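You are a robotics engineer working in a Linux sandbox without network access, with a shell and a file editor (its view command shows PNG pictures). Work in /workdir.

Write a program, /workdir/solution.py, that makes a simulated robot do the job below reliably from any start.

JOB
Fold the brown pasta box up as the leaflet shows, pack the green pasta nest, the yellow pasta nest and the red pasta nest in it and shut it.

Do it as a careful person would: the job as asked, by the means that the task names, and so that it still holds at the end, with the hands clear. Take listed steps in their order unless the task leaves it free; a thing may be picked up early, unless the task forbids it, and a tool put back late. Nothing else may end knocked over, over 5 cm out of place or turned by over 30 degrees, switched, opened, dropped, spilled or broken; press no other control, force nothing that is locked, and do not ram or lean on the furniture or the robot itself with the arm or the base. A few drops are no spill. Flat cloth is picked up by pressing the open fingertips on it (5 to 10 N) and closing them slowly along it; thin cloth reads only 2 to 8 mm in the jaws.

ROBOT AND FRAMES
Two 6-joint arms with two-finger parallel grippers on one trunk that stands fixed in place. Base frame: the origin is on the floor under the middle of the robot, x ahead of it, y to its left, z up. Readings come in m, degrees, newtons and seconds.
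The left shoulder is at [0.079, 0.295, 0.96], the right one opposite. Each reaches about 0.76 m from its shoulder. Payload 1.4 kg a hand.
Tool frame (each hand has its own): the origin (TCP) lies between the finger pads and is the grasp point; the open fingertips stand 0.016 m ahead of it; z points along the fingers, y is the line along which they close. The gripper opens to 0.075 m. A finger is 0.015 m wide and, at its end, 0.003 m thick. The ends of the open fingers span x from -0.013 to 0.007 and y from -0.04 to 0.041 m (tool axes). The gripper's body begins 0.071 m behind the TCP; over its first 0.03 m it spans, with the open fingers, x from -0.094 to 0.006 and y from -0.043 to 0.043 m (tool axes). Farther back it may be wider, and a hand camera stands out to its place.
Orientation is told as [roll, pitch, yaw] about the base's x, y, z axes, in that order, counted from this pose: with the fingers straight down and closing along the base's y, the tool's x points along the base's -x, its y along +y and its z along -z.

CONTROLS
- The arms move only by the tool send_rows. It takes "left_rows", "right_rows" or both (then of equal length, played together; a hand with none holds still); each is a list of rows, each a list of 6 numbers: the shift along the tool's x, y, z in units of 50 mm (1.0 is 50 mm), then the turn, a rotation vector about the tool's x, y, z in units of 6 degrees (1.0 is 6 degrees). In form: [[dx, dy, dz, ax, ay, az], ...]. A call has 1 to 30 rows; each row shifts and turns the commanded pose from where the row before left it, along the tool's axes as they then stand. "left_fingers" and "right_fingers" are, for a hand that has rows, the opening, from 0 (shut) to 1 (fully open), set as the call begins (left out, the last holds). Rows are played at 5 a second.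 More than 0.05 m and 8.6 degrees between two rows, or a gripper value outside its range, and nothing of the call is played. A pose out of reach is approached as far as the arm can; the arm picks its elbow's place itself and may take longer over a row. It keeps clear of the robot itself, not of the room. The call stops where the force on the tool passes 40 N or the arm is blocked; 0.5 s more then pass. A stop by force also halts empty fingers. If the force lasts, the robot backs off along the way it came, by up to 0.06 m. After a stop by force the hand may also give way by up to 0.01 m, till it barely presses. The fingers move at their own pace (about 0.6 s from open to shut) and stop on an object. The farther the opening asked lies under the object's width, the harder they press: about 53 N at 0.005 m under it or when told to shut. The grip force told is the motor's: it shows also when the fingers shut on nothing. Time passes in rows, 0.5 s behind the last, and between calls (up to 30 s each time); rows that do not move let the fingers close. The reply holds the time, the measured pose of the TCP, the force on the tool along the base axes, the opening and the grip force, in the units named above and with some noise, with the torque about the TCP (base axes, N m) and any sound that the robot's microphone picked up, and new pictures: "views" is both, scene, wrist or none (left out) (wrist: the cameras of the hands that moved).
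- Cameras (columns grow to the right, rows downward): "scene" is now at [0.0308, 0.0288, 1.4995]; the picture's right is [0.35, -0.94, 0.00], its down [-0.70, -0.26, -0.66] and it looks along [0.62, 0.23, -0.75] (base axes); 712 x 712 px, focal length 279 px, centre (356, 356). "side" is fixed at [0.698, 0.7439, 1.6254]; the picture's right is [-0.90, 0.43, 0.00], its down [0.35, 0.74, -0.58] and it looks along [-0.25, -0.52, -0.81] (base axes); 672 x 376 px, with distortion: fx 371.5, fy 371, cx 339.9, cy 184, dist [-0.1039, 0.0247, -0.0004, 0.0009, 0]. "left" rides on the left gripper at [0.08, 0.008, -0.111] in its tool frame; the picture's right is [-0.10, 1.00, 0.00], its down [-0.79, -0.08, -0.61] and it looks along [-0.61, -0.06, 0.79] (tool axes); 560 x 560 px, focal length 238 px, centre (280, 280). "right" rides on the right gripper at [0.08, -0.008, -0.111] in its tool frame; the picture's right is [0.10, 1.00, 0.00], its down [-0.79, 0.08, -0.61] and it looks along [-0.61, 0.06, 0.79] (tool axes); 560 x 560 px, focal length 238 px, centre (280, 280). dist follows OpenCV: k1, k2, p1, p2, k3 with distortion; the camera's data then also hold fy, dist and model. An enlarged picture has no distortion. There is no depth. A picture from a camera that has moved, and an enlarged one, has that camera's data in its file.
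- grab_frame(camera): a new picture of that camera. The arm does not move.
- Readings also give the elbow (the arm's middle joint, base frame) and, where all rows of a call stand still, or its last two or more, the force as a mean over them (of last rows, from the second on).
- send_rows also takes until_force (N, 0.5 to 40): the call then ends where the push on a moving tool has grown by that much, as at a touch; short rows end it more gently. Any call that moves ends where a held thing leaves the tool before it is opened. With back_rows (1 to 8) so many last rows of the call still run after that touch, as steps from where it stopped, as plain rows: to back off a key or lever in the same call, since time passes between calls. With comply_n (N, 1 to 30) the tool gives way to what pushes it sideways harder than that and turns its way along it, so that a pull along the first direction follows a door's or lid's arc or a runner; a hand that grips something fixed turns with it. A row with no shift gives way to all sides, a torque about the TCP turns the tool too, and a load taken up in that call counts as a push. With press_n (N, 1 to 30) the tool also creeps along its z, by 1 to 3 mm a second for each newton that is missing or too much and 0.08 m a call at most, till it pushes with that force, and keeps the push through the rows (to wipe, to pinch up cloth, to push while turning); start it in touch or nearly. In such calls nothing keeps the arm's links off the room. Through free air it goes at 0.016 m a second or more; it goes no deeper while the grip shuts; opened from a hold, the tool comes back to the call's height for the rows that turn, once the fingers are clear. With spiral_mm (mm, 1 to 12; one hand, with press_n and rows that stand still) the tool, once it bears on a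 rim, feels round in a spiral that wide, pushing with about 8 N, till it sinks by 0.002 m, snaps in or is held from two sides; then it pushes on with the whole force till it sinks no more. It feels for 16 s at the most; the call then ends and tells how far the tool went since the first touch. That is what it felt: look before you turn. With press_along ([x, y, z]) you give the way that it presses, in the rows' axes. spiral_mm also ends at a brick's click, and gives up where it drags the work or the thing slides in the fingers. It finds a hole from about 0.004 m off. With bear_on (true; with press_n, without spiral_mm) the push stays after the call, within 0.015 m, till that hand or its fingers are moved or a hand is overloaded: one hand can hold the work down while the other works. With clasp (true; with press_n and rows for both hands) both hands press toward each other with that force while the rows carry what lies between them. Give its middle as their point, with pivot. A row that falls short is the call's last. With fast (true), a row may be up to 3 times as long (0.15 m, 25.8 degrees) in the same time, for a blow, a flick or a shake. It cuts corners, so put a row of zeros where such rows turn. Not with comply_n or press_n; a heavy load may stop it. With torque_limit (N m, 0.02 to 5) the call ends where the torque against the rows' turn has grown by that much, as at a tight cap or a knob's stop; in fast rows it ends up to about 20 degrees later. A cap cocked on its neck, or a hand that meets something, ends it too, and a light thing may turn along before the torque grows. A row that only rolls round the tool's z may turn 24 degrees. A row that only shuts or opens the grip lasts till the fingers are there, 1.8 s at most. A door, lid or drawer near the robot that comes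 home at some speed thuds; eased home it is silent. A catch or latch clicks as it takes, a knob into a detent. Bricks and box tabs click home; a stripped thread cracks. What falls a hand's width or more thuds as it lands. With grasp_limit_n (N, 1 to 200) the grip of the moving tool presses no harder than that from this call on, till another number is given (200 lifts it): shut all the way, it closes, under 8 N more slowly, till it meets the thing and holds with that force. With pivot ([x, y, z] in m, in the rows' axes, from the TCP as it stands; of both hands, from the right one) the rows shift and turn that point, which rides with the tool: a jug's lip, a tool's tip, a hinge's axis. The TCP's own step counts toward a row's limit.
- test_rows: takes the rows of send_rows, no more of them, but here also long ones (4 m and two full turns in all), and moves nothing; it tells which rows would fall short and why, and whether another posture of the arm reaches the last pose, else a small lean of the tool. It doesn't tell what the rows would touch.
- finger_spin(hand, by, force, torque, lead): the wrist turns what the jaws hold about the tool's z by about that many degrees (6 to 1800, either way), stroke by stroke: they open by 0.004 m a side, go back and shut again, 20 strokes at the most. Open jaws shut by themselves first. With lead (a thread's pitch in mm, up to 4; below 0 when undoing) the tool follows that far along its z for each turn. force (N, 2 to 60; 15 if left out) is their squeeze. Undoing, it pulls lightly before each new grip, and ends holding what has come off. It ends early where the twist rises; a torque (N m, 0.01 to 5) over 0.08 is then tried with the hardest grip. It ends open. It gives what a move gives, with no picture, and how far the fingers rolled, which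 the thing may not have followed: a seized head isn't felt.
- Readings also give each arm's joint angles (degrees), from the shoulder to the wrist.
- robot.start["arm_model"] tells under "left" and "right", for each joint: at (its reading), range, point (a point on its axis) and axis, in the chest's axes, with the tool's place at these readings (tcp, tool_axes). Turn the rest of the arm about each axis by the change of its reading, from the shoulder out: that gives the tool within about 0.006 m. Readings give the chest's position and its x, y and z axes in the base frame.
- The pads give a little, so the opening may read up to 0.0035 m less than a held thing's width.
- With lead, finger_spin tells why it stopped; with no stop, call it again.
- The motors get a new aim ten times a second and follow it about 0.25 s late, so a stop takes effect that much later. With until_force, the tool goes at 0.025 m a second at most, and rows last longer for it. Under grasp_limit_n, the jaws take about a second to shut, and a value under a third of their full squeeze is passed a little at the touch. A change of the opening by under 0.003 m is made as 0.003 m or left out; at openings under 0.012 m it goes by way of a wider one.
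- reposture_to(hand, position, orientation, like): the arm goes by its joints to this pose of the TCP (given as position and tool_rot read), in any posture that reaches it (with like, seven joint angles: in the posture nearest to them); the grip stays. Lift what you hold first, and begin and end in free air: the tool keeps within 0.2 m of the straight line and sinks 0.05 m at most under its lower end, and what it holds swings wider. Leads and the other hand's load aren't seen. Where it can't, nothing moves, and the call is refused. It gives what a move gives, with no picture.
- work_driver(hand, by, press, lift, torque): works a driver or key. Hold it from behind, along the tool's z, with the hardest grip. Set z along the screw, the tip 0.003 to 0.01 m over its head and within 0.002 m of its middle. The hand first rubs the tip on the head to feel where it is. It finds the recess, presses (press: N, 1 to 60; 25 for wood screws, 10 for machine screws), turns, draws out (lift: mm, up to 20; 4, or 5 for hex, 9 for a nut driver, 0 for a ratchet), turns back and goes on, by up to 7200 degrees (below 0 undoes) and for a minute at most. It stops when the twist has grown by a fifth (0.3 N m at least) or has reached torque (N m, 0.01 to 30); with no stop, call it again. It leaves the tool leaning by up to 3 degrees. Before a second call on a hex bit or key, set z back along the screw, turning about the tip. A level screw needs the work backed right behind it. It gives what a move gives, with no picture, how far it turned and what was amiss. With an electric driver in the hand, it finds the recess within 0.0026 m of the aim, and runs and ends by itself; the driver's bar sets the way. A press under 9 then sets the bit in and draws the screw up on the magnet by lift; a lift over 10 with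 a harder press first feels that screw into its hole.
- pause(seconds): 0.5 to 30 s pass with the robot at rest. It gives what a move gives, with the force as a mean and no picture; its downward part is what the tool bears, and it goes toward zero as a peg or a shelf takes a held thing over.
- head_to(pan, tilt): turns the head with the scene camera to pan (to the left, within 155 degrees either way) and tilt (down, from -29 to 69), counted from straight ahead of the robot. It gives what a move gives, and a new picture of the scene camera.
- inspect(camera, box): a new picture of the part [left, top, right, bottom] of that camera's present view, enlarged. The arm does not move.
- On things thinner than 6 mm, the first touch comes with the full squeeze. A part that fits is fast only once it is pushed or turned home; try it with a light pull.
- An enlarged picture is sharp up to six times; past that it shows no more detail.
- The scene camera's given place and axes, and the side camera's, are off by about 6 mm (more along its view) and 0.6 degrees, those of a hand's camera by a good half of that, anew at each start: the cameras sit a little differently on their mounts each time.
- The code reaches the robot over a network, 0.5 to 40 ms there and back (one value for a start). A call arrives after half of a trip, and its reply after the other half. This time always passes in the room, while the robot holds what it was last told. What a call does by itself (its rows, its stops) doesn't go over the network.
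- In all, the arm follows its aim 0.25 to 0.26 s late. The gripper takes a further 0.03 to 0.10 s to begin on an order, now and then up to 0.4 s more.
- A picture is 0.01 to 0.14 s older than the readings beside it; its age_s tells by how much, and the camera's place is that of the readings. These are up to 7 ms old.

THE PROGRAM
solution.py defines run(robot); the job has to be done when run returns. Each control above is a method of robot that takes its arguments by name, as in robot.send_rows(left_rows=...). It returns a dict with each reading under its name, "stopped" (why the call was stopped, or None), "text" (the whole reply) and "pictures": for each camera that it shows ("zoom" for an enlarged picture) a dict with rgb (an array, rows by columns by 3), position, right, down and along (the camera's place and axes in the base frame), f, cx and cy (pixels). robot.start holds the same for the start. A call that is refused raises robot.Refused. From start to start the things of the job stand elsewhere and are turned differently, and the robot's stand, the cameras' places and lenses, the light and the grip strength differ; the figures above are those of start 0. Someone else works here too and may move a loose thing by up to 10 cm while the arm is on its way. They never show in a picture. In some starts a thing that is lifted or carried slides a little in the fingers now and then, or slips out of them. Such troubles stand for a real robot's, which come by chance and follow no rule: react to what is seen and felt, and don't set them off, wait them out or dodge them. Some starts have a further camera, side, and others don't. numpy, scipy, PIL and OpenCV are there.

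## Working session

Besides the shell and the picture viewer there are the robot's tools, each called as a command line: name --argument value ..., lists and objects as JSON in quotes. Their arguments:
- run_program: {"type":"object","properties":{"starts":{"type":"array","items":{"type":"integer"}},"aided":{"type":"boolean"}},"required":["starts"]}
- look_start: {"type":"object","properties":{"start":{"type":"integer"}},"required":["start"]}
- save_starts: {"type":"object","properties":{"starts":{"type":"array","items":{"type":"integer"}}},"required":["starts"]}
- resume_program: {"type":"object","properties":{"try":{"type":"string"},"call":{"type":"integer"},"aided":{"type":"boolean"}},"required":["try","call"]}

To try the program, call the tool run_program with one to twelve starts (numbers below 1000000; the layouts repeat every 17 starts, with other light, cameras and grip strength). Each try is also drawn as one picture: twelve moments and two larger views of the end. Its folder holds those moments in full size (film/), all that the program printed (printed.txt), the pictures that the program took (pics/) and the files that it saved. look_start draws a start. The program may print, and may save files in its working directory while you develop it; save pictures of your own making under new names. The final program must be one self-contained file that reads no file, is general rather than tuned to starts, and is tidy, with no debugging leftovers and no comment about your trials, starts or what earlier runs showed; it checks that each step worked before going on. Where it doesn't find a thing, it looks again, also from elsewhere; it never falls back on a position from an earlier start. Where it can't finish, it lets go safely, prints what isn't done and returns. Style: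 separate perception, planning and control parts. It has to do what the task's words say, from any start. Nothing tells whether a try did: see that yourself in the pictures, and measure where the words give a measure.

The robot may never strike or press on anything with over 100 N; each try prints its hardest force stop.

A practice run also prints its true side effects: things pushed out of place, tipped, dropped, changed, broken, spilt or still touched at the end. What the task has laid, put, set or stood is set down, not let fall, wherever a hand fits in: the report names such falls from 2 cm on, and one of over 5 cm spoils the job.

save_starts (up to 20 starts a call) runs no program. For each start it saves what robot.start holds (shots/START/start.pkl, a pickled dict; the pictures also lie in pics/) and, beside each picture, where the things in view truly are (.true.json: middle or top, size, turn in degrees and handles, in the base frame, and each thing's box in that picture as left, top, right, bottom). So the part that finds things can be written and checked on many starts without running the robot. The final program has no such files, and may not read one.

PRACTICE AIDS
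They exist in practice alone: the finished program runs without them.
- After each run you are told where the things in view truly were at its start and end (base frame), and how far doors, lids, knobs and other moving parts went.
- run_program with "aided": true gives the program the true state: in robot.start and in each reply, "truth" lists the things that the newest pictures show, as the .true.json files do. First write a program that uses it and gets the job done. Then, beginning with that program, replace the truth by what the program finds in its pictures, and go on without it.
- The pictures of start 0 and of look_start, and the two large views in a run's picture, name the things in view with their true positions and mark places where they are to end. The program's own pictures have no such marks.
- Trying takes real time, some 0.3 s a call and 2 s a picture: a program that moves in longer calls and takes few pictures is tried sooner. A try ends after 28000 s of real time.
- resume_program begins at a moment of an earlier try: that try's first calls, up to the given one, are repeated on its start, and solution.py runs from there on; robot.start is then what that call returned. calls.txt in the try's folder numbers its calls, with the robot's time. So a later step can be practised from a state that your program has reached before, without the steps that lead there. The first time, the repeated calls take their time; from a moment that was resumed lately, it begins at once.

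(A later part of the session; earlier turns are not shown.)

```bash
cd /workdir && cat dev/src_106/[a-y]_*.py > solution.py && md5sum solution.py && sed -n 225,308p src/f_steps.py && cat src/i_job.py
```

```text
d41a2817038efa032af02850a58d3098  solution.py
    free = list(free_places(box))
    if not free:
        raise Trouble('no place is left in the box')
    ends = [(*end, 1.2 * rank) for rank, end in enumerate(sorted(free, key=lambda end: -np.hypot(*end[:2])))]
    return None, carrying(box, foot, ends).meant('carry')


def fetching_ways(box, foot, depots):
    """A nest that is too remote to be gripped well is raked nearer."""
    return None, raking(box, foot, depots(foot, box) or [(*foot - X, np.inf)]).meant('slide')


def flap_edge(box):
    return place(box.panel('flap'), (0, 308.5, 0))


def on_lid(wall, lid, along, force, lean):
    """A step of the lid's push: its shape, the leading fingertip's place and force (y, z), and the fingers' lean."""
    frame = Box(np.eye(4)).folded({'back wall': wall, 'lid': lid}).panel('lid')
    return wall, lid, *place(frame, (PANELS['lid'].crease[1] + along) * Y)[1:], *force * frame[1:3, 2], lean


def on_wall(wall, lid, force):
    """A step in which the trailing fingertip pushes the back wall, and the leading one keeps off the lid."""
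    frame, lean = Box(np.eye(4)).folded({'back wall': wall}).panel('back wall'), min(137 - wall, 80)
    return wall, lid, *(place(frame, 118 * Y)[1:] + (FULL_GAP + 2) * np.array([-cosd(lean), sind(lean)])), *force * frame[1:3, 2], lean


def lid_push(box):
    """The leading finger of the open hand lays the lid over, and the other one comes to stand behind the back wall.

    A lid that is folded already would jam its wings on the ears, unless that other finger stands the wall up first.
    """
    wall, lid, flap = (box.angles[name] for name in LID)
    closing = [on_lid(90, *row) for row in ((AJAR, 65, 4.5, 38), (60, 65, 5, 37), (64, 64, 5.5, 36), (68, 62, 6, 35), (74, 61, 11, 35),
                                            (80, 60, 16, 34), (86, 60, 12, 31), (90, 60, 10, 28))]
    if lid > 28:
        first = on_lid(wall - 2, lid - 4, 70, 0, 80)
        rows = [first] + [on_wall(angle, lid, min((angle - 48) / 7, 5)) for angle in np.linspace(max(wall + 5, 57), 90, 6)] + closing
    else:
        rows = [on_lid(*row) for row in ((wall - 4, lid - 3, 100, 0, 50), (56, 8, 90, 1, 46), (70, 10, 80, 1.5, 42), (82, 13, 72, 2, 40),
                                         (90, 20, 68, 3, 38), (90, 34, 66, 4, 38), (90, 46, 66, 5, 38))] + closing
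    rows = np.array(rows)
    boxes = [shape.folded({'flap': max(flap, 100 * (shape.angles['lid'] > 62))}) for shape in bent(box, LID[:2], rows[:, :2])]
    push = tracing(boxes, rows[:, 2:4], rows[:, 6], rows[:, 4:6], -1, family('back wall'), spins=(-90, 90))
    leading = np.sign(push.tools[:, 0, :3, 1] @ -box.frame[:3, 1])[:, None] * FULL_GAP / 2 * Y
    push.tools, push.spots, push.gap = push.tools @ pose(-leading)[:, None], push.spots + leading, FULL_GAP
    return push.meant('shut', SHUT)


def shutting_ways(box):
    """One hand lays the lid over. The other backs the front wall, and then tucks the flap in behind it.

    Its fingers take the flap's edge upright, and lean more and more so that their thick part keeps off the lid.
    """
    back = tracing(bent(box, LID[:2], [(90, 30), (90, 45), (90, AJAR)]), [(-79, 35)] * 3, [0] * 3, [(3, 0)] * 3, 1, FRONT,
                   extras={8: 0.2, 16: 0.1, 24: 0, 32: 0, 40: 0.1}, spins=range(-135, 136, 45))
    flap = box.angles['flap']
    # lid, flap, the fingers' force and lean, and how far they reach past the flap's edge
    rows = np.array([(AJAR, flap, 0, 0, 12), (AJAR, max(flap, 66), 1, 0, 12), (AJAR, max(flap, 80), 2, 7, 12), (AJAR, 94, 2.5, 16, 11),
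                     (60, 102, 2.5, 25, 10), (64, 104, 3, 30, 8), (68, 104, 3, 32, 6)])
    boxes, leans = bent(box.folded({'back wall': 90}), LID[1:], rows[:, :2]), rows[:, 3]
    edges = place(inverse(box.frame), np.array([flap_edge(shape) for shape in boxes]))[:, 1:]
    tuck = tracing(boxes, edges + rows[:, 4:] * np.c_[sind(leans), -cosd(leans)], leans, rows[:, 2:3] * [1, 0], 1, FRONT + LID,
                   extras={-5: 0.6, 0: 0, 5: 0.1, 10: 0.5}, spins=(-100, -90, -80, 80, 90, 100), floor=WALL + 8)
    return lid_push(box), back, tuck


def pressing_home_ways(box):
    """A lid whose flap has gone in part way only needs a press."""
    spots = [(x, y, abs(x) / 100 + abs(y - 215) / 100) for x in (-30, 0, 30) for y in (195, 215, 235)]
    return None, pressing([box, box.folded(SHUT)], 'lid', spots, -14 * Z).meant('slide')


def handles(box):
    """The standing walls by which the box can be held, and how thick they are."""
    return {name: CARD for name in SIDES if box.angles[name] > 60} | ({'front wall': 9.2} if box.angles['inner wall'] > 75 else {})


def moving_ways(boxes):
    """Ways to bring the box along a path: by a standing wall, or else with a finger on the blank."""
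    spots = [(x, y, np.hypot(x, y - 50) / 100) for x in (-30, 0, 30) for y in (20, 50, 80)]
    force = -6 * Z + 3.5 * unit(boxes[-1].frame[:3, 3] - boxes[0].frame[:3, 3])
    return [lugging(boxes, *wall) for wall in handles(boxes[0]).items()] or [pressing(boxes, 'base', spots, force).meant('slide')]


# ======================================================================================
# The job
# ======================================================================================

EARS = {'left front ear': (136, 68), 'right front ear': (136, 68), 'left back ear': (160, 88), 'right back ear': (160, 88)}
WINGS = ['left wing', 'right wing']


class Job:
    """Goes through the leaflet, and looks at the result of each step before the next."""

    def __init__(self, robot):
        self.hands = Hands(robot)
        self.eyes = Eyes(self.hands)
        self.table, self.quality, self.loose = None, 0.0, {}

    @property
    def box(self):
        return self.hands.box

    @property
    def locked(self):
        return self.hands.clicks >= 2

    def angle(self, name):
        return self.box.angles[name]

    def steps(self):
        step = functools.partial
        return [('finding the blank', self.prepare),
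                *((f'the {name}', step(self.fold, name, side_ways, 140, 72, 140)) for name in SIDES),
                *((f'the {name}', step(self.fold, name, ear_ways, *EARS[name], 172)) for name in EARS),
                ('the front wall', self.front_wall),
                ('the back wall', self.crease_back_wall),
                *((f'the {name}', step(self.fold, name, wing_ways, 157, 87, 170)) for name in WINGS),
                ('the flap', self.flap),
                ('raising the lid', self.raise_lid),
                *((f'packing the {colour} nest', step(self.pack, colour)) for colour in NEST_HUES),
                ('shutting the lid', self.shut)]

    # Looking

    def prepare(self):
        """Finds the blank, the table and the nests, and how far the arms truly stand from their readings."""
        hands, eyes = self.hands, self.eyes
        hands.go({hand: Arm.REST for hand in HANDS}, FAST)
        for _ in range(3):
            head, hands.box = eyes.find_blank()
            self.chart_table()
            sightings = []
            for hand in HANDS:
                for q in hands.planner.lookouts(hand, self.box, 8, hands.outline(other(hand))):
                    hands.travel(hand, q, FULL_GAP)
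                    sightings.append(Sighting(eyes.from_hand(hand), hands.arms[hand], hands.read(hand), hands.aims[hand]))
                hands.park(Arm.REST)
            if agreement(eyes.zoom(self.box.rim(), 45), Box(head.view.frame @ head.relative))[0] > 0.6 * head.quality:
                hands.box, eyes.error = survey(hands.arms, head, sightings, self.box)
                self.quality = head.quality
                self.chart_table()
                self.look_for_nests()
                return
        raise Trouble('the blank does not lie still')

    def chart_table(self):
        self.table = Table(self.eyes.whole(), self.box)
        self.hands.planner = Planner(self.hands.arms, self.table)

    def look(self, worked=()):
        known = LOCKED if self.locked else {}
        worked = [names for names in worked if names[0] not in known]
        found, self.quality = self.eyes.find_box(self.box.folded(known), worked, self.quality)
        self.hands.box = found.folded(known)

    def look_for_nests(self):
        hints = [(place(board.frame, (*board.outline.mean(0), 0)), np.ptp(board.outline, axis=0).max() / 2 + 50)
                 for board in self.table.low[:1]]
        hints += [(self.box.frame[:3, 3], 130)] * (self.angle('inner wall') > 45)
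        found = self.eyes.find_nests(self.table, self.box, hints)
        packed = {colour: place(inverse(self.box.frame), foot)[:2] for colour, foot in found.items() if in_box(self.box, foot)}
        self.hands.box = self.box.holding(packed)
        self.loose = {colour: foot for colour, foot in found.items() if colour not in packed}
        self.mind_nests()

    def mind_nests(self, but=None):
        self.hands.planner.nests = [nest_block(foot) for colour, foot in self.loose.items() if colour != but]

    def check_box(self):
        if agreement(self.eyes.zoom(self.box.rim(), 24), self.box)[0] < 0.5 * self.quality:
            raise Mishap('the box is not where it was')

    def check_nest(self, colour, hand):
        """Makes sure that the nest stands where it was seen before. From aside, its rings show below its top."""
        rings = self.loose[colour] + 0.7 * NEST_HEIGHT * Z
        seen = find_nests(self.eyes.from_hand(hand), rings, 70).get(colour)
        if seen is None or np.linalg.norm(seen - rings) > 21:
            raise Mishap(f'the {colour} nest is not where it was')

    def check_carry(self, colour, hand):
        """The nest has to be in its place before it is taken, and the box before the nest is set down in it."""
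        if self.hands.holds_nest(hand):
            self.check_box()
        else:
            self.check_nest(colour, hand)

    def gauge_flap(self, hand):
        """How much lower the flap's edge hangs than it should."""
        return np.clip(flap_edge(self.box)[2] - flap_edge(self.eyes.find_lid(hand, self.box))[2], -15, 25)

    # Working

    def attempt(self, plan, worked=(), check=None, **looks):
        """Makes the strokes of a plan as far as they go, and looks at what has come of them. Tells whether all were made.

        The last check before the touch is left out where a closer look has twice shown that nothing has moved.
        """
        hands, before = self.hands, self.box
        try:
            hands.perform(plan, check=(check or self.check_box) if hands.planner.failures < 2 else lambda: None, **looks)
            hands.park()
            went_well = True
        except Mishap:
            hands.retreat()
            went_well = False
        self.look(worked)
        changed = np.abs(self.box.rim() - before.rim()).max() > 8 or went_well and not worked
        hands.planner.failures = 0 if changed else hands.planner.failures + 1
        return went_well

    def arrange(self, ways, good=1.6):
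        """A plan for the ways, after the box has been moved to where the arms can carry one out."""
        for _ in range(9):
            plan, move = self.hands.planner.placing(self.box, ways, good)
            if plan is None:
                break
            if move is None:
                return plan
            self.attempt([move])
            good = max(good, cost_of(plan))
        raise Trouble('the arms cannot get at it')

    def work(self, ways, worked, **values):
        """Tells in what manner the last stroke was made, if all went well."""
        plan = self.arrange(functools.partial(ways, **values))
        return self.attempt(plan, worked) and plan[-1].manner

    def until(self, done, ways, worked, **values):
        for _ in range(8):
            if not done():
                self.work(ways, worked, **values)
        if not done():
            raise Trouble('it does not stay folded')

    def fold(self, name, ways, top, least, limit):
        """Folds a panel to top, and farther up to the limit, till it keeps the least angle."""
        parent = PANELS[name].parent
        worked = [(parent, name)] if parent in SIDES else [tuple(LID[:2]), (name,)] if parent == 'lid' else [(name,)]
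        for _ in range(10):
            if self.angle(name) >= least:
                return
            if self.work(ways, worked, name=name, top=top) == 'set' and self.angle(name) > 60:
                top = min(top + max(least + 3 - self.angle(name), 0) / KEPT, limit)
        if self.angle(name) < least - 4:
            raise Trouble('it does not stay folded')

    def front_wall(self):
        """Folds the front wall up, its top over and the inner wall down, till both of its tabs have clicked into their slots.

        The wall hides the inner wall from view, but stays upright only where that hangs down inside.
        """
        worked, rolled = [tuple(FRONT)] + [(name,) for name in SIDES], False
        for _ in range(12):
            wall, bend = self.angle('front wall'), self.angle('wall top') + self.angle('inner wall')
            if wall > 80 and (rolled or bend > 100):
                self.hands.box = self.box.folded(CLOSED)
                self.work(seating_ways, worked)
            elif bend < 38:
                self.work(top_ways, [tuple(FRONT[:2])])
            elif wall < 30:
                self.work(front_ways, [tuple(FRONT[:2])])
            else:
                for name in SIDES:
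                    if self.angle(name) < 76:
                        self.work(prop_ways, [], name=name)
                rolled = self.work(closing_ways if bend > 85 else roll_ways, worked) or rolled
            if self.locked:
                return
        raise Trouble('the tabs do not click home')

    def crease_back_wall(self):
        """Folds the back wall up and lays it back, so that the wings and the flap can be folded against the table."""
        worked = [tuple(LID[:2]), ('flap',)]
        self.until(lambda: self.angle('flap') > 12, flap_ways, [('flap',)], top=112)
        self.until(lambda: self.angle('back wall') > 25, back_ways, worked, manner='push')
        self.until(lambda: self.angle('back wall') < 15, lay_ways, worked)

    def flap(self):
        self.until(lambda: self.angle('flap') > 44, flap_ways, [tuple(LID[:2]), ('flap',)], top=112)

    def raise_lid(self):
        self.until(lambda: self.angle('back wall') > 34, back_ways, [tuple(LID[:2])], manner='set')

    def pack(self, colour):
        for _ in range(7):
            if colour in self.box.nests:
                return
            if colour in self.loose:
                plan = self.plan_carry(colour)
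                self.attempt(plan, check=functools.partial(self.check_carry, colour, plan[0].hand))
            self.look_for_nests()
        raise Trouble('the nest is not in the box')

    def plan_carry(self, colour):
        """A plan that packs the nest, or first brings it nearer."""
        self.mind_nests(but=colour)
        planner, foot = self.hands.planner, self.loose[colour]
        packing = functools.partial(packing_ways, foot=foot)
        plan = planner.plan(self.box, packing)
        if planner.remoteness(foot) < 600 or plan and plan[0].cost < 2.5:
            return self.arrange(packing)
        return self.arrange(functools.partial(fetching_ways, foot=foot, depots=planner.depots), good=3.0)

    def shut(self):
        worked = [tuple(LID[:2]), ('flap',)]
        for _ in range(7):
            if self.angle('back wall') + self.angle('lid') > 150:
                self.work(pressing_home_ways, worked)
            else:
                self.attempt(self.arrange(shutting_ways), worked, gauge=self.gauge_flap)
            if self.angle('back wall') + self.angle('lid') > 172:
                return
        raise Trouble('the lid does not stay shut')

    def let_go(self):
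        if self.table is not None:
            with contextlib.suppress(Trouble):
                self.hands.retreat()


def run(robot):
    job = Job(robot)
    steps = job.steps()
    for done, (_, step) in enumerate(steps):
        try:
            step()
        except (Trouble, Mishap, robot.Refused) as trouble:
            job.let_go()
            print(f'Stopped, as {trouble}. Not done:', ', '.join(name for name, _ in steps[done:]))
            return
    print('The nests are packed and the box is shut.')
```

```bash
cd /workdir && cat src/h_hands.py && cat dev/xl.py && cat lid2.sh mk.sh
```

```text
# ======================================================================================
# Control: the strokes
# ======================================================================================

class Hands(Rig):
    """Makes the planned strokes, and the free moves between them, round the box as it is thought to be."""

    def __init__(self, robot):
        super().__init__(robot)
        self.planner = self.box = None
        self.sink = None

    # Free moves

    def go(self, paths, pace=STEADY, gaps=None, **options):
        if not self.play(paths, pace, gaps, **options):
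            raise Mishap(self.reply['stopped'] or 'a pose is out of reach')

    def jaws(self, hand, gap, force=200, rest=2):
        self.play({hand: self.aims[hand]}, gaps={hand: gap}, rest=rest, grasp_limit_n=force)

    def shift(self, hand, by, pace=STEADY):
        """Takes the load off the hand and moves it straight on."""
        arm, q = self.arms[hand], self.joints(hand)
        self.go({hand: arm.aim(np.array([q, arm.solve(pose(by) @ arm.tool(q))]))}, pace)

    def way(self, hand, goal, gap, beside):
        way = self.planner.route(hand, self.joints(hand), goal, max(gap, self.gap(hand)), self.box, beside)
        if way is None:
            raise Mishap(f'the {hand} hand finds no way')
        return way

    def travel(self, hand, goal, gap):
        way = self.way(hand, goal, gap, self.outline(other(hand)))
        self.go({hand: self.arms[hand].aim(way[1:])}, FAST, {hand: gap}, grasp_limit_n=200)

    def approach(self, stroke, by, gap=None):
        self.travel(stroke.hand, stroke.arm.solve(pose(by) @ stroke.tools[0]), gap or stroke.gap)

    def park(self, posture=Arm.WATCH):
        """Takes both arms out of the head's view, at the same time if they keep well apart."""
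        away = [hand for hand in HANDS if np.abs(self.joints(hand) - posture).max() > 0.05]
        away.sort(key=lambda hand: -self.tool(hand)[2, 3])
        ways, shares = {}, np.linspace(0, 1, 25)
        for hand in away:
            beside = self.arms[other(hand)].outline(posture, FULL_GAP) if ways else self.outline(other(hand))
            ways[hand] = self.way(hand, posture, 0, beside)
        swept = [self.arms[hand].outline(resample(shares, np.linspace(0, 1, len(way)), way), FULL_GAP) for hand, way in ways.items()]
        together = len(swept) == 2 and min(map(apart, *swept)) > 15
        for hands in [away] if together else [[hand] for hand in away]:
            self.go({hand: self.arms[hand].aim(ways[hand][1:]) for hand in hands}, FAST)
        self.resync()

    def withdraw(self):
        """Lets go of the card and lifts both hands off it, whatever they were at."""
        for hand in HANDS:
            arm, tool = self.arms[hand], self.tool(hand)
            if place(tool, TIP * Z)[2] < self.planner.table.height + 150:
                if 1.5 < self.gap(hand) < 60:
                    self.jaws(hand, self.gap(hand) + 12)
                self.play({hand: arm.aim(np.array([arm.solve(pose(by) @ tool) for by in (4 * Z, 25 * Z - 30 * tool[:3, 2])]))})

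    def retreat(self):
        """Gets the hands away from a stroke that has gone wrong, and parks them."""
        for _ in range(3):
            self.withdraw()
            with contextlib.suppress(Mishap):
                return self.park()
            self.resync()
        raise Trouble('the arms find no way out')

    # Strokes of one hand while the other holds the box

    def perform(self, plan, **looks):
        """Makes the strokes of a plan. Of the looks, check is called just before the first touch."""
        getattr(self, '_' + plan[0].manner)(*plan, **looks)

    def _hold(self, hold, *works, check):
        box, self.sink = self.box, None
        self.approach(hold, 10 * Z)
        check()
        self.go({hold.hand: np.vstack([hold.aims(0), hold.aims()[-1]])}, 6)
        for work in works:
            self.box = work.boxes[0]
            getattr(self, '_' + work.manner)(work, hold)
            self.box, box = self.box.folded(work.after), box.folded(work.after)
        self.go({hold.hand: np.vstack([hold.aims(0)[-1], hold.aims(0, 12 * Z)[::-1]])})
        self.box = box

    def along(self, work, hold, steps, pace, load=1.0, shift=(0, 0, 0)):
        """Plays steps of a stroke, while the holding hand leans against its push."""
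        steps = list(steps)
        against = COUNTER * load * work.forces[steps]
        self.go({work.hand: work.aims(load, shift + (self.sink or -1) * Z)[steps],
                 hold.hand: hold.arm.aim(hold.joints[[-1] * len(steps)], hold.forces[-1] + against, hold.spot)}, pace)

    def height(self, tool):
        """How far the shut fingertips stand above the table."""
        return place(tool, CORNERS)[:, 2].min() - self.box.frame[2, 3]

    def feel_table(self, work):
        """Sets the fingertips down before a stroke's start, and notes how much lower than thought they have to go."""
        down = self.height(work.tools[0]) * Z
        self.approach(work, 12 * work.entry + 12 * Z - down)
        self.go({work.hand: work.arm.aim(work.arm.solve(pose(11 * work.entry - down) @ work.tools[0]), -9 * Z, work.spot)}, SLOW)
        self.sink = np.clip(self.height(self.tool(work.hand)), -7, 5)

    def _lift(self, work, hold):
        """Sets the fingertips on the table, against the panel's edge, and lifts that by friction. Tells whether they held."""
        hand, arm, out, last = work.hand, work.arm, work.entry, len(work.tools) - 1
        self.feel_table(work)
        self.go({hand: arm.aim(arm.solve(pose(self.sink * Z) @ work.tools[0]), -4 * Z - 8 * out, work.spot)}, SLOW)
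        self.along(work, hold, [0], 8)
        start = place(self.tool(hand), work.spot)
        self.along(work, hold, range(1, last + 1), 6)
        short = work.points[-1] - work.points[0] - place(self.tool(hand), work.spot) + start
        held = short @ out < 15 or self.push(hand, work.spot) @ out < work.forces[-1] @ out / 2
        if held and short[2] > 3:
            self.along(work, hold, [last], SLOW, 1, min(short[2], 10) * Z)
        self.along(work, hold, [last], STEADY, 0, 12 * out)
        return held

    def _nudge(self, work, hold):
        """Each lift that slips off leaves the edge a little higher, and the next one has a better hold."""
        if not any(self._lift(work, hold) for _ in range(4)):
            raise Mishap('the fingers slip off the edge')

    def _push(self, work, hold, dwell=0):
        count = len(work.tools)
        if self.sink is None and self.height(work.tools[0]) < 7:
            self.feel_table(work)
        self.approach(work, 12 * work.entry + ((self.sink or -1) + 3) * Z)
        self.along(work, hold, [0], 6, 0, 6 * work.entry)
        self.along(work, hold, range(count), 9 if dwell else 7)
        if dwell:
            self.wait(dwell)
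        steps = np.arange(count - 2, count // 3 - 1, -1)
        self.along(work, hold, steps, 14, 0, np.linspace(12, 0, count)[:, None] * work.entry)

    def _set(self, work, hold):
        self._push(work, hold, 4)

    def _hoist(self, work, hold):
        hand, count = work.hand, len(work.tools)
        self.approach(work, -32 * work.tools[0, :3, 2])
        self.along(work, hold, [0], STEADY)
        self.jaws(hand, 0, 20, 5)
        self.along(work, hold, range(1, count), 7)
        self.wait(3)
        self.along(work, hold, range(count - 2, count // 2 - 1, -1), 9, 0)
        self.jaws(hand, work.gap)
        self.shift(hand, -35 * work.tools[count // 2, :3, 2])

    def _lay(self, work, hold):
        self.approach(work, 12 * Z)
        self.go({work.hand: work.aims()})
        self.wait(4)
        self.go({work.hand: work.aims(0, 8 * Z)[:1:-1]})

    def _roll(self, work, hold):
        """Rolls the inner wall over the ears. Where it sticks, the finger eases off and slides on, and the ears slip back."""
        def gives(step):
            self.along(work, hold, [step], 6)
            return self.push(work.hand, work.spot)[2] > -13

        self.approach(work, 10 * work.entry + 5 * Z)
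        self.along(work, hold, range(4), 6)
        for _ in range(20):
            if all(map(gives, range(4, len(work.tools)))):
                return self.clamp(work, hold)
            stuck = place(self.tool(work.hand), work.spot) - work.points[3]
            self.along(work, hold, [3], 6, 0, max(stuck[2] + 7, 0) * Z)
        self.along(work, hold, [2, 1, 0], STEADY, 0, 5 * Z)
        raise Mishap('the inner wall sticks')

    def _close(self, work, hold):
        self.approach(work, 14 * work.entry + 3 * Z)
        self.along(work, hold, range(3), 6)
        for step, gap in enumerate(CLOSING_GAPS, 3):
            self.go({work.hand: work.aims()[step]}, SLOW, {work.hand: gap})
        self.along(work, hold, range(step + 1, len(work.tools)), 6)
        self.clamp(work, hold)

    def _squeeze(self, work, hold):
        self.approach(work, 45 * Z)
        self.along(work, hold, [0], 8, 0)
        self.clamp(work, hold)

    def clamp(self, work, hold):
        """Squeezes the inner wall against the front wall, and wipes it down so that its tabs enter their slots.

        The tabs drag on the base, and go on a little with each new squeeze.
        """
        def aim(point, push=0):
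            return arm.aim(arm.solve(held_at(point, work.tools[-1, :3, :3], lowest)), -push * Z, lowest)

        def grip(aims, gap, force):
            for _ in range(4):
                if self.play({hand: aims, hold.hand: hold.aims()[-1]}, SLOW, {hand: gap}, rest=3, grasp_limit_n=force):
                    return self.gap(hand)
                if 'left the tool' not in self.reply['text']:
                    break
            raise Mishap('the fingers are blocked')

        hand, arm, frame, lowest = work.hand, work.arm, self.box.frame, work.spot * [1, 0, 1]
        foot = place(frame, (place(inverse(frame), work.points[-1])[0], -66, CARD))
        grip(self.aims[hand], 28, 200)
        grip(aim(foot, 5), 28, 200)
        foot = np.r_[(foot - 5 * frame[:3, 1])[:2], place(self.tool(hand), lowest)[2]]
        grip(aim(foot + 7 * Z), 28, 200)
        for _ in range(8):
            thickness = grip(aim(foot + 7 * Z), 0, 200)
            grip(aim(foot + 7 * Z), 0, 9)
            if thickness < 10.5:
                foot[:2] = place(self.tool(hand), lowest)[:2]
                grip(aim(foot, 18), 0, 9)
                grip(aim(foot + Z), 0, 3)
                break
        self.jaws(hand, 44)
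        self.go({hand: aim(foot + (WALL + 14) * Z)})
        if thickness < 10.5 and self.clicks < 2:
            self.jaws(hand, 0, 9)
            if self.gap(hand) > 1.5:
                raise Mishap('the wall has sprung open')
            for push in (7, 18, 27):
                if self.clicks >= 2 or not self.play({hand: aim(foot + (WALL + 1) * Z, push)}, SLOW, rest=2):
                    break
        self.shift(hand, 30 * Z)

    # Strokes of one hand alone

    def _slide(self, stroke, check):
        self.approach(stroke, 30 * Z)
        check()
        self.go({stroke.hand: np.vstack([stroke.aims(0)[0], stroke.aims()])}, 8)
        self.shift(stroke.hand, 14 * Z)
        self.box = stroke.boxes[-1]

    def _lug(self, stroke, check):
        hand = stroke.hand
        self.approach(stroke, -35 * stroke.tools[0, :3, 2])
        check()
        self.go({hand: stroke.aims()[0]})
        self.jaws(hand, 0, 12, 5)
        self.go({hand: stroke.aims()})
        self.box = stroke.boxes[-1].folded(stroke.after)
        self.jaws(hand, stroke.gap)
        self.shift(hand, -40 * stroke.tools[-1, :3, 2])

    def _carry(self, stroke, check):
        """Brings a nest into the box. Where the way is barred or the box is gone, it is brought back to where it stood."""
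        hand, aims = stroke.hand, stroke.aims()
        self.approach(stroke, 40 * Z, FULL_GAP)
        check()
        self.go({hand: aims[[1, 0]]}, 8)
        self.jaws(hand, 0, 6, 8)
        if not self.holds_nest(hand):
            self.jaws(hand, FULL_GAP)
            raise Mishap('the fingers have missed the nest')
        try:
            self.go({hand: aims[1:-1]}, 16)
            check()
        except Mishap:
            if self.holds_nest(hand):
                reached = 1 + np.abs(aims[1:-1] - self.aims[hand]).max(1).argmin()
                self.go({hand: aims[max(reached - 1, 1):0:-1]})
                self.set_down(stroke, stroke.tools[0])
            raise
        self.set_down(stroke, stroke.tools[-1])

    def holds_nest(self, hand):
        return abs(self.gap(hand) - 2 * NEST_RADIUS) < 12

    def set_down(self, stroke, tool):
        hand, arm = stroke.hand, stroke.arm
        above, low, down = arm.solve(pose(np.outer((45, 8, 0), Z)) @ tool)
        self.play({hand: np.array([arm.aim(low), arm.aim(down, -1.5 * Z, stroke.spot)])}, 6)
        self.jaws(hand, stroke.gap, rest=3)
        self.go({hand: arm.aim(np.array([low, above]))})

    # A stroke of both hands

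    def lay_over(self, push, back):
        """Brings the lid ajar, while the other hand backs the box. It gives up before a jam can shove the box away."""
        for step in range(8):
            self.go({push.hand: push.aims()[step], back.hand: back.aims(0, extra=0.85 * COUNTER * push.forces[step])[0]}, 10)
            if self.push(push.hand, push.spot) @ unit(push.entry + Z) < -15 and self.felt(push.hand) > 15:
                self.go({push.hand: push.aims(0)[step::-1], back.hand: back.aims(0)[0]})
                raise Mishap('the wings are caught on the ears')

    def _shut(self, push, back, tuck, check, gauge):
        """One hand lays the lid over and holds it ajar, while the other tucks the flap in. Then it presses the lid home.

        The gauge tells how much too low the flap's edge hangs, as the tucking hand sees it.
        """
        self.approach(back, 12 * back.entry)
        check()
        self.go({back.hand: back.aims(0)[0]}, SLOW)
        self.approach(push, 10 * push.entry - 5 * Z)
        self.lay_over(push, back)
        self.box = tuck.boxes[0]
        self.approach(tuck, 18 * tuck.entry)
        level, lag = 0.45 * gauge(tuck.hand) * Z, np.zeros(3)
        self.go({push.hand: push.aims(1, level)[7]}, SLOW)
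        for step, pushed in zip((0, 1, 2, 3, 4, 5, 6, 6, 6, 6), (7, 7, 7, 7, 8, 9, 10, 10, 11, 12)):
            self.go({tuck.hand: tuck.aims(1, lag)[step], push.hand: push.aims(1, level, -0.7 * tuck.forces[step])[pushed]}, 6)
            lag = np.clip(lag + 0.7 * (tuck.points[step] - place(self.tool(tuck.hand), tuck.spot)), -10, 10)
        self.shift(tuck.hand, 30 * tuck.entry + 5 * Z)
        if place(self.tool(push.hand), push.spot)[2] > push.points[12, 2] + level[2] + 2:
            raise Mishap('the flap has come down on the wall')
        self.go({push.hand: push.aims()[13:]}, SLOW)
        self.go({push.hand: push.arm.aim(push.joints[-1], -18 * Z, push.spot)}, SLOW, rest=15)
        self.shift(push.hand, 60 * Z + 30 * push.entry)
        self.box = self.box.folded(push.after)
ERRS=[-16,-16]
@wrap(Hands,'_shut')
def _(s,old,push,back,tuck,**k):
    e=ERRS.pop(0) if ERRS else 0; log('    lean error',e)
    r=turn(s.box.frame[:3,0],e)@tuck.tools[:,:3,:3]; tuck.tools=held_at(tuck.points,r,tuck.spot); tuck.joints=tuck.arm.solve(tuck.tools)
    log('    z',fmt((s.box.frame[:3,:3].T@tuck.tools[-1,:3,2])*100)); return old()
#!/bin/bash
awk '/lid plan/{n=1} n&&/^     \./{n++; if(n>5)print; next} /^     \./{next} /LOOK/{n=0} !/check|shut$/{print}' /workdir/runs/$1*/log.txt | sed 's/ g75//g; s/ R[0-9][0-9]*//g; s/stale.*//' | cut -c1-190
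#!/bin/bash
# usage: mk.sh 'arguments of develop'   |   mk.sh final
cd /workdir
if [ "$1" = final ]; then cat src/[a-y]_*.py > solution.py; else (cat src/[a-y]_*.py dev/harness.py ${2:+dev/$2}; echo "def run(robot): develop(robot,$1)") > solution.py; fi
python -m py_compile solution.py && wc -l solution.py
```

```bash
cd /workdir && cp dev/src_106/f_steps.py src/f_steps.py && grep -n "def aims" -A14 src/*.py | head -40; grep -n "def find_lid" -A22 src/*.py; grep -n "^AJAR" src/*.py; grep -n "def tracing" -A28 src/f_steps.py src/e_plan.py | cut -c1-190; grep -n "def wrap" -A14 dev/harness.py; grep -n "_shut" -B1 -A8 dev/harness.py; ./lid2.sh 109 | tail -40
```

```text
src/e_plan.py:26:    def aims(self, load=1.0, shift=(0, 0, 0), extra=(0, 0, 0)):
src/e_plan.py-27-        return self.arm.aim(self.arm.solve(pose(shift) @ self.tools), self.forces * load + extra, self.spot)
src/e_plan.py-28-
src/e_plan.py-29-    def outline(self):
src/e_plan.py-30-        """Balls round the arm and the hand, both where they are and where the motors aim."""
src/e_plan.py-31-        some, outset = spread(len(self.tools), 5), self.arm.solve(pose(LEAD_IN * self.entry) @ self.tools[0])
src/e_plan.py-32-        aims = np.vstack([self.arm.aim(outset), self.aims()[some], self.aims(extra=self.strain)[-1]])
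src/e_plan.py-33-        balls = np.vstack([*self.arm.outline(np.vstack([outset, self.joints[some]]), self.gap), *self.arm.told_outline(aims, self.gap)])
src/e_plan.py-34-        return balls[np.unique((balls / 14).round(), axis=0, return_index=True)[1]]
src/e_plan.py-35-
src/e_plan.py-36-
src/e_plan.py-37-class Choices:
src/e_plan.py-38-    """Many ways to do the same thing: tools (m, n, 4, 4), spots (m, 3), forces (m, n, 3), dislike (m).
src/e_plan.py-39-
src/e_plan.py-40-    The box is in the given shapes along the way, the fingers may touch the named panels, and they come in from entry.
src/d_y_eyes.py:93:    def find_lid(self, hand, box):
src/d_y_eyes.py-94-        """The box as a hand sees it from close by, where its lid may be some degrees off."""
src/d_y_eyes.py-95-        view = self.from_hand(hand)
src/d_y_eyes.py-96-        guesses = bent(box, ['lid'], box.angles['lid'] + np.arange(-6, 10, 3))
src/d_y_eyes.py-97-        fits = [refine([view], guess, (3, 3, 3, 0.5, 0.5, 1), (7, 4, 2.5, 1.5), {'lid': 4, 'flap': 3})[0] for guess in guesses]
src/d_y_eyes.py-98-        seen = max(fits, key=lambda fit: likeness(view, fit))
src/d_y_eyes.py-99-        return seen if agreement(view, seen, family('lid'))[0] > 0.15 else box
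src/d_y_eyes.py-100-
src/d_y_eyes.py-101-    def find_nests(self, table, box, hints):
src/d_y_eyes.py-102-        """The feet of the nests by colour, looked for round the hints and then all over the table."""
src/d_y_eyes.py-103-        tiles = [np.array([ahead, aside, table.height]) for ahead in (350, 650) for aside in (-50, 250, -350)]
src/d_y_eyes.py-104-        found = {}
src/d_y_eyes.py-105-        for centre, reach in hints + [(tile, 200) for tile in tiles]:
src/d_y_eyes.py-106-            view = self.zoom(centre[None], reach)
src/d_y_eyes.py-107-            found = nests_in(view, table, box, centre, reach) | found
src/d_y_eyes.py-108-            if len(found) == len(NEST_HUES):
src/d_y_eyes.py-109-                break
src/d_y_eyes.py-110-        return found
src/f_steps.py:18:AJAR = 58
src/e_plan.py:460:def tracing(boxes, path, leans, forces, way, touched, alongs=(0,), extras=None, spins=(-90, -70, 70, 90), floor=2):
src/e_plan.py-461-    """Ways for a fingertip to follow a path (y, z) in the box's frame, with the fingers leant toward way * y and above a floor."""
src/e_plan.py-462-    frame, extras = boxes[0].frame, extras or {0: 0}
src/e_plan.py-463-    ahead = frame[:3, 1] * way
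src/e_plan.py-464-    along, extra, tilt, spin = grid(alongs, list(extras), range(-36, 37, 12), spins)
src/e_plan.py-465-    rotations = slanted(ahead, extra[:, None] + np.array(leans, float), tilt[:, None], spin[:, None])
src/e_plan.py-466-    spots = foremost(rotations[:, len(path) // 2], ahead - 0.3 * Z)
src/e_plan.py-467-    tips = place(frame, np.insert(np.array(path, float), 0, 0, 1)) + along[:, None, None] * frame[:3, 0]
src/e_plan.py-468-    tools = held_at(tips, rotations, spots[:, None])
src/e_plan.py-469-    tools[..., 2, 3] += np.maximum(0, frame[2, 3] + floor - place(tools, CORNERS)[..., 2].min(-1))
src/e_plan.py-470-    dislike = np.abs(along) / 100 + np.array([extras[value] for value in extra]) + (tilt / 50) ** 2 + 0.3 * cosd(spin)
src/e_plan.py-471-    forces = np.insert(np.array(forces, float), 0, 0, 1) @ frame[:3, :3].T
src/e_plan.py-472-    return Choices(tools, spots, forces, 0, dislike, boxes, touched, -ahead)
src/e_plan.py-473-
src/e_plan.py-474-
src/e_plan.py-475-def carrying(box, start, ends):
src/e_plan.py-476-    """Ways to lift a nest, level, from its foot at start over the box's walls to one of the ends (x, y, z, dislike)."""
src/e_plan.py-477-    index, lean, heading, veer = grid(range(len(ends)), (0, 12, 20, 27, 34, 40, 46), range(-104, 105, 8), range(-60, 61, 20))
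src/e_plan.py-478-    ends, shares = np.array(ends, float)[index.astype(int)], np.array([0, 0, 1 / 4, 2 / 4, 3 / 4, 1, 1])
src/e_plan.py-479-    feet = start + shares[:, None] * (ends[:, None, :3] - start)
src/e_plan.py-480-    feet[:, 1:-1, 2] = box.frame[2, 3] + WALL + 16
src/e_plan.py-481-    rotations, spot = turn(Z, heading[:, None] + veer[:, None] * shares) @ turn(Y, -lean)[:, None] @ DOWN, 12 * Z
src/e_plan.py-482-    tools = held_at(feet + (10 + lean / 15)[:, None, None] * Z, rotations, spot)
src/e_plan.py-483-    dislike = ends[:, 3] + (lean / 50) ** 2 + np.abs(veer) / 200
src/e_plan.py-484-    return Choices(tools, spot, np.zeros(3), 2 * NEST_RADIUS + 9, dislike, [box] * len(shares), ['base'], Z, passing=True)
src/e_plan.py-485-
src/e_plan.py-486-
src/e_plan.py-487-def raking(box, start, ends):
src/e_plan.py-488-    """Ways to push a nest from start to one of the ends (x, y, z, dislike), with the shut fingers slanting down behind it.
35:def wrap(cls,name):
36-    def deco(f):
37-        old=getattr(cls,name); setattr(cls,name,lambda s,*a,**k:f(s,lambda:old(s,*a,**k),*a,**k))
38-    return deco
39-@wrap(Rig,'play')
40-def _(s,old,paths,pace=STEADY,gaps=None,**k):
41-    ok=old()
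42-    if pace<FAST and s.box is not None:
43-        b=true_box(s.box); out=[]
44-        for h in paths:
45-            spot=Dev.spots.get(h,TIP*Z); out.append(f"{h[0]} {fmt(place(inverse(b.frame)@s.tool(h),spot))} F{fmt(b.frame[:3,:3].T@s.push(h,spot))} R{np.linalg.norm(s.reply[h+'_contact_force']):.0f}"+(f" g{s.gap(h):.0f}" if s.gap(h)>1.5 else ''))
46-        Dev.trace.append(dict(call=Dev.calls,tag=Dev.tag,frame=b.frame,angles=dict(Dev.angles),**{h:(s.read(h),s.aims[h],s.reply[h+'_contact_force'],s.reply[h+'_torque'],Dev.spots.get(h)) for h in paths}))
47-        now=show(Dev.angles).split()+([f'@{fmt(b.frame[:2,3])},{yaw(b.frame):.0f}']+[f'tilt{Dev.tilt}']*(Dev.tilt>0) if Dev.frame is not None else [])
48-        log('     .',Dev.calls,' | '.join(out),'||',' '.join(x for x in now if x not in Dev.said)); Dev.said=now
49-    return ok
49-    return ok
50:for _n in ('_lift','_hoist','_push','_roll','_close','_squeeze','_lay','_lug','_carry','_slide','_shut'):
51-    @wrap(Hands,_n)
52-    def _(s,old,k,*a,**kw):
53-        Dev.spots[k.hand]=k.spot; log('    ',k.manner); return old()
54-@wrap(Hands,'perform')
55-def _(s,old,plan,**k):
56-    for k in plan[::-1]: Dev.spots[k.hand]=k.spot
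57-    d=lambda k:f"{k.manner}:{k.hand[0]}{k.cost:.1f} z({fmt((s.box.frame[:3,:3].T@k.tools[0,:3,2])*100)})x({fmt((s.box.frame[:3,:3].T@k.tools[0,:3,0])*10)})"
58-    log('  PLAN',' '.join(map(d,plan)),*([fmt(plan[0].boxes[-1].frame[:2,3]),round(yaw(plan[0].boxes[-1].frame))] if plan[0].manner in('lug','slide') else []))
resume /workdir/runs/107_start151/ck/531.pkl 1194.9 ['stopped', 'text', 't', 'left_position', 'left_tool_rot', 'left_contact_force']
== 16 shutting the lid t=1195 mem=102
  PLAN shut:l0.0 z(0,-77,-64)x(-10,-0,0) hold:r1.0 z(59,33,-74)x(-6,8,-1) hold:r0.5 z(59,-0,-81)x(-8,-2,-6)
    lean error -16
    z 59,22,-78
    lid plan -84,114 seen -86,111 true -85,112 q=0.34
     . 551 r -1,-64,81 F1,5,-1 | l -2,22,86 F0,-1,-2 || D=57 P=97
     . 552 r -1,-57,75 F1,5,-1 | l -1,24,83 F-1,-5,-5 || rb=89 B=88 D=62 P=104
     . 553 r -1,-57,64 F1,6,0 | l -1,21,79 F-0,-4,-5 || B=87 D=67 P=105
     . 554 r -1,-58,57 F0,6,2 | l -1,19,76 F0,-4,-6 || D=70 P=104
     . 555 r -1,-58,57 F-0,6,2 | l -1,19,76 F0,-4,-6 || D=69
     . 556 r -2,-61,57 F-0,5,2 | l -2,17,63 F0,0,-6 || lb=89 B=86 D=83 P=98 @512,101,42
     . 557 r -2,-53,57 F-2,0,1 | l -0,14,49 F1,3,-6 || lb=90 rb=90 T=81 B=88 D=95 P=85 @508,104,42
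     . 558 r 4,-83,66 F1,0,-0 || 
     . 559 l -0,11,49 F0,-2,-12 || lb=91 B=90 D=92 P=88
     . 560 l -1,11,50 F0,-2,-20 || B=91
     . 561 l -1,41,106 F0,3,3 || lb=90 B=88 D=95 P=85
  LOOK #565 t=1248 q=0.44 l4/0.37 r8/0.38 @507,103,42 err -0.9,-0.0,-0.4 [] cpu 3: L=91 R=90 lf=89 rf=89 lb=90 rb=90 F=89 T=80 I=97 B=88 D=95 P=66 lw=94 rw=93 
DONE t=1248 cpu=5 mem=347
```

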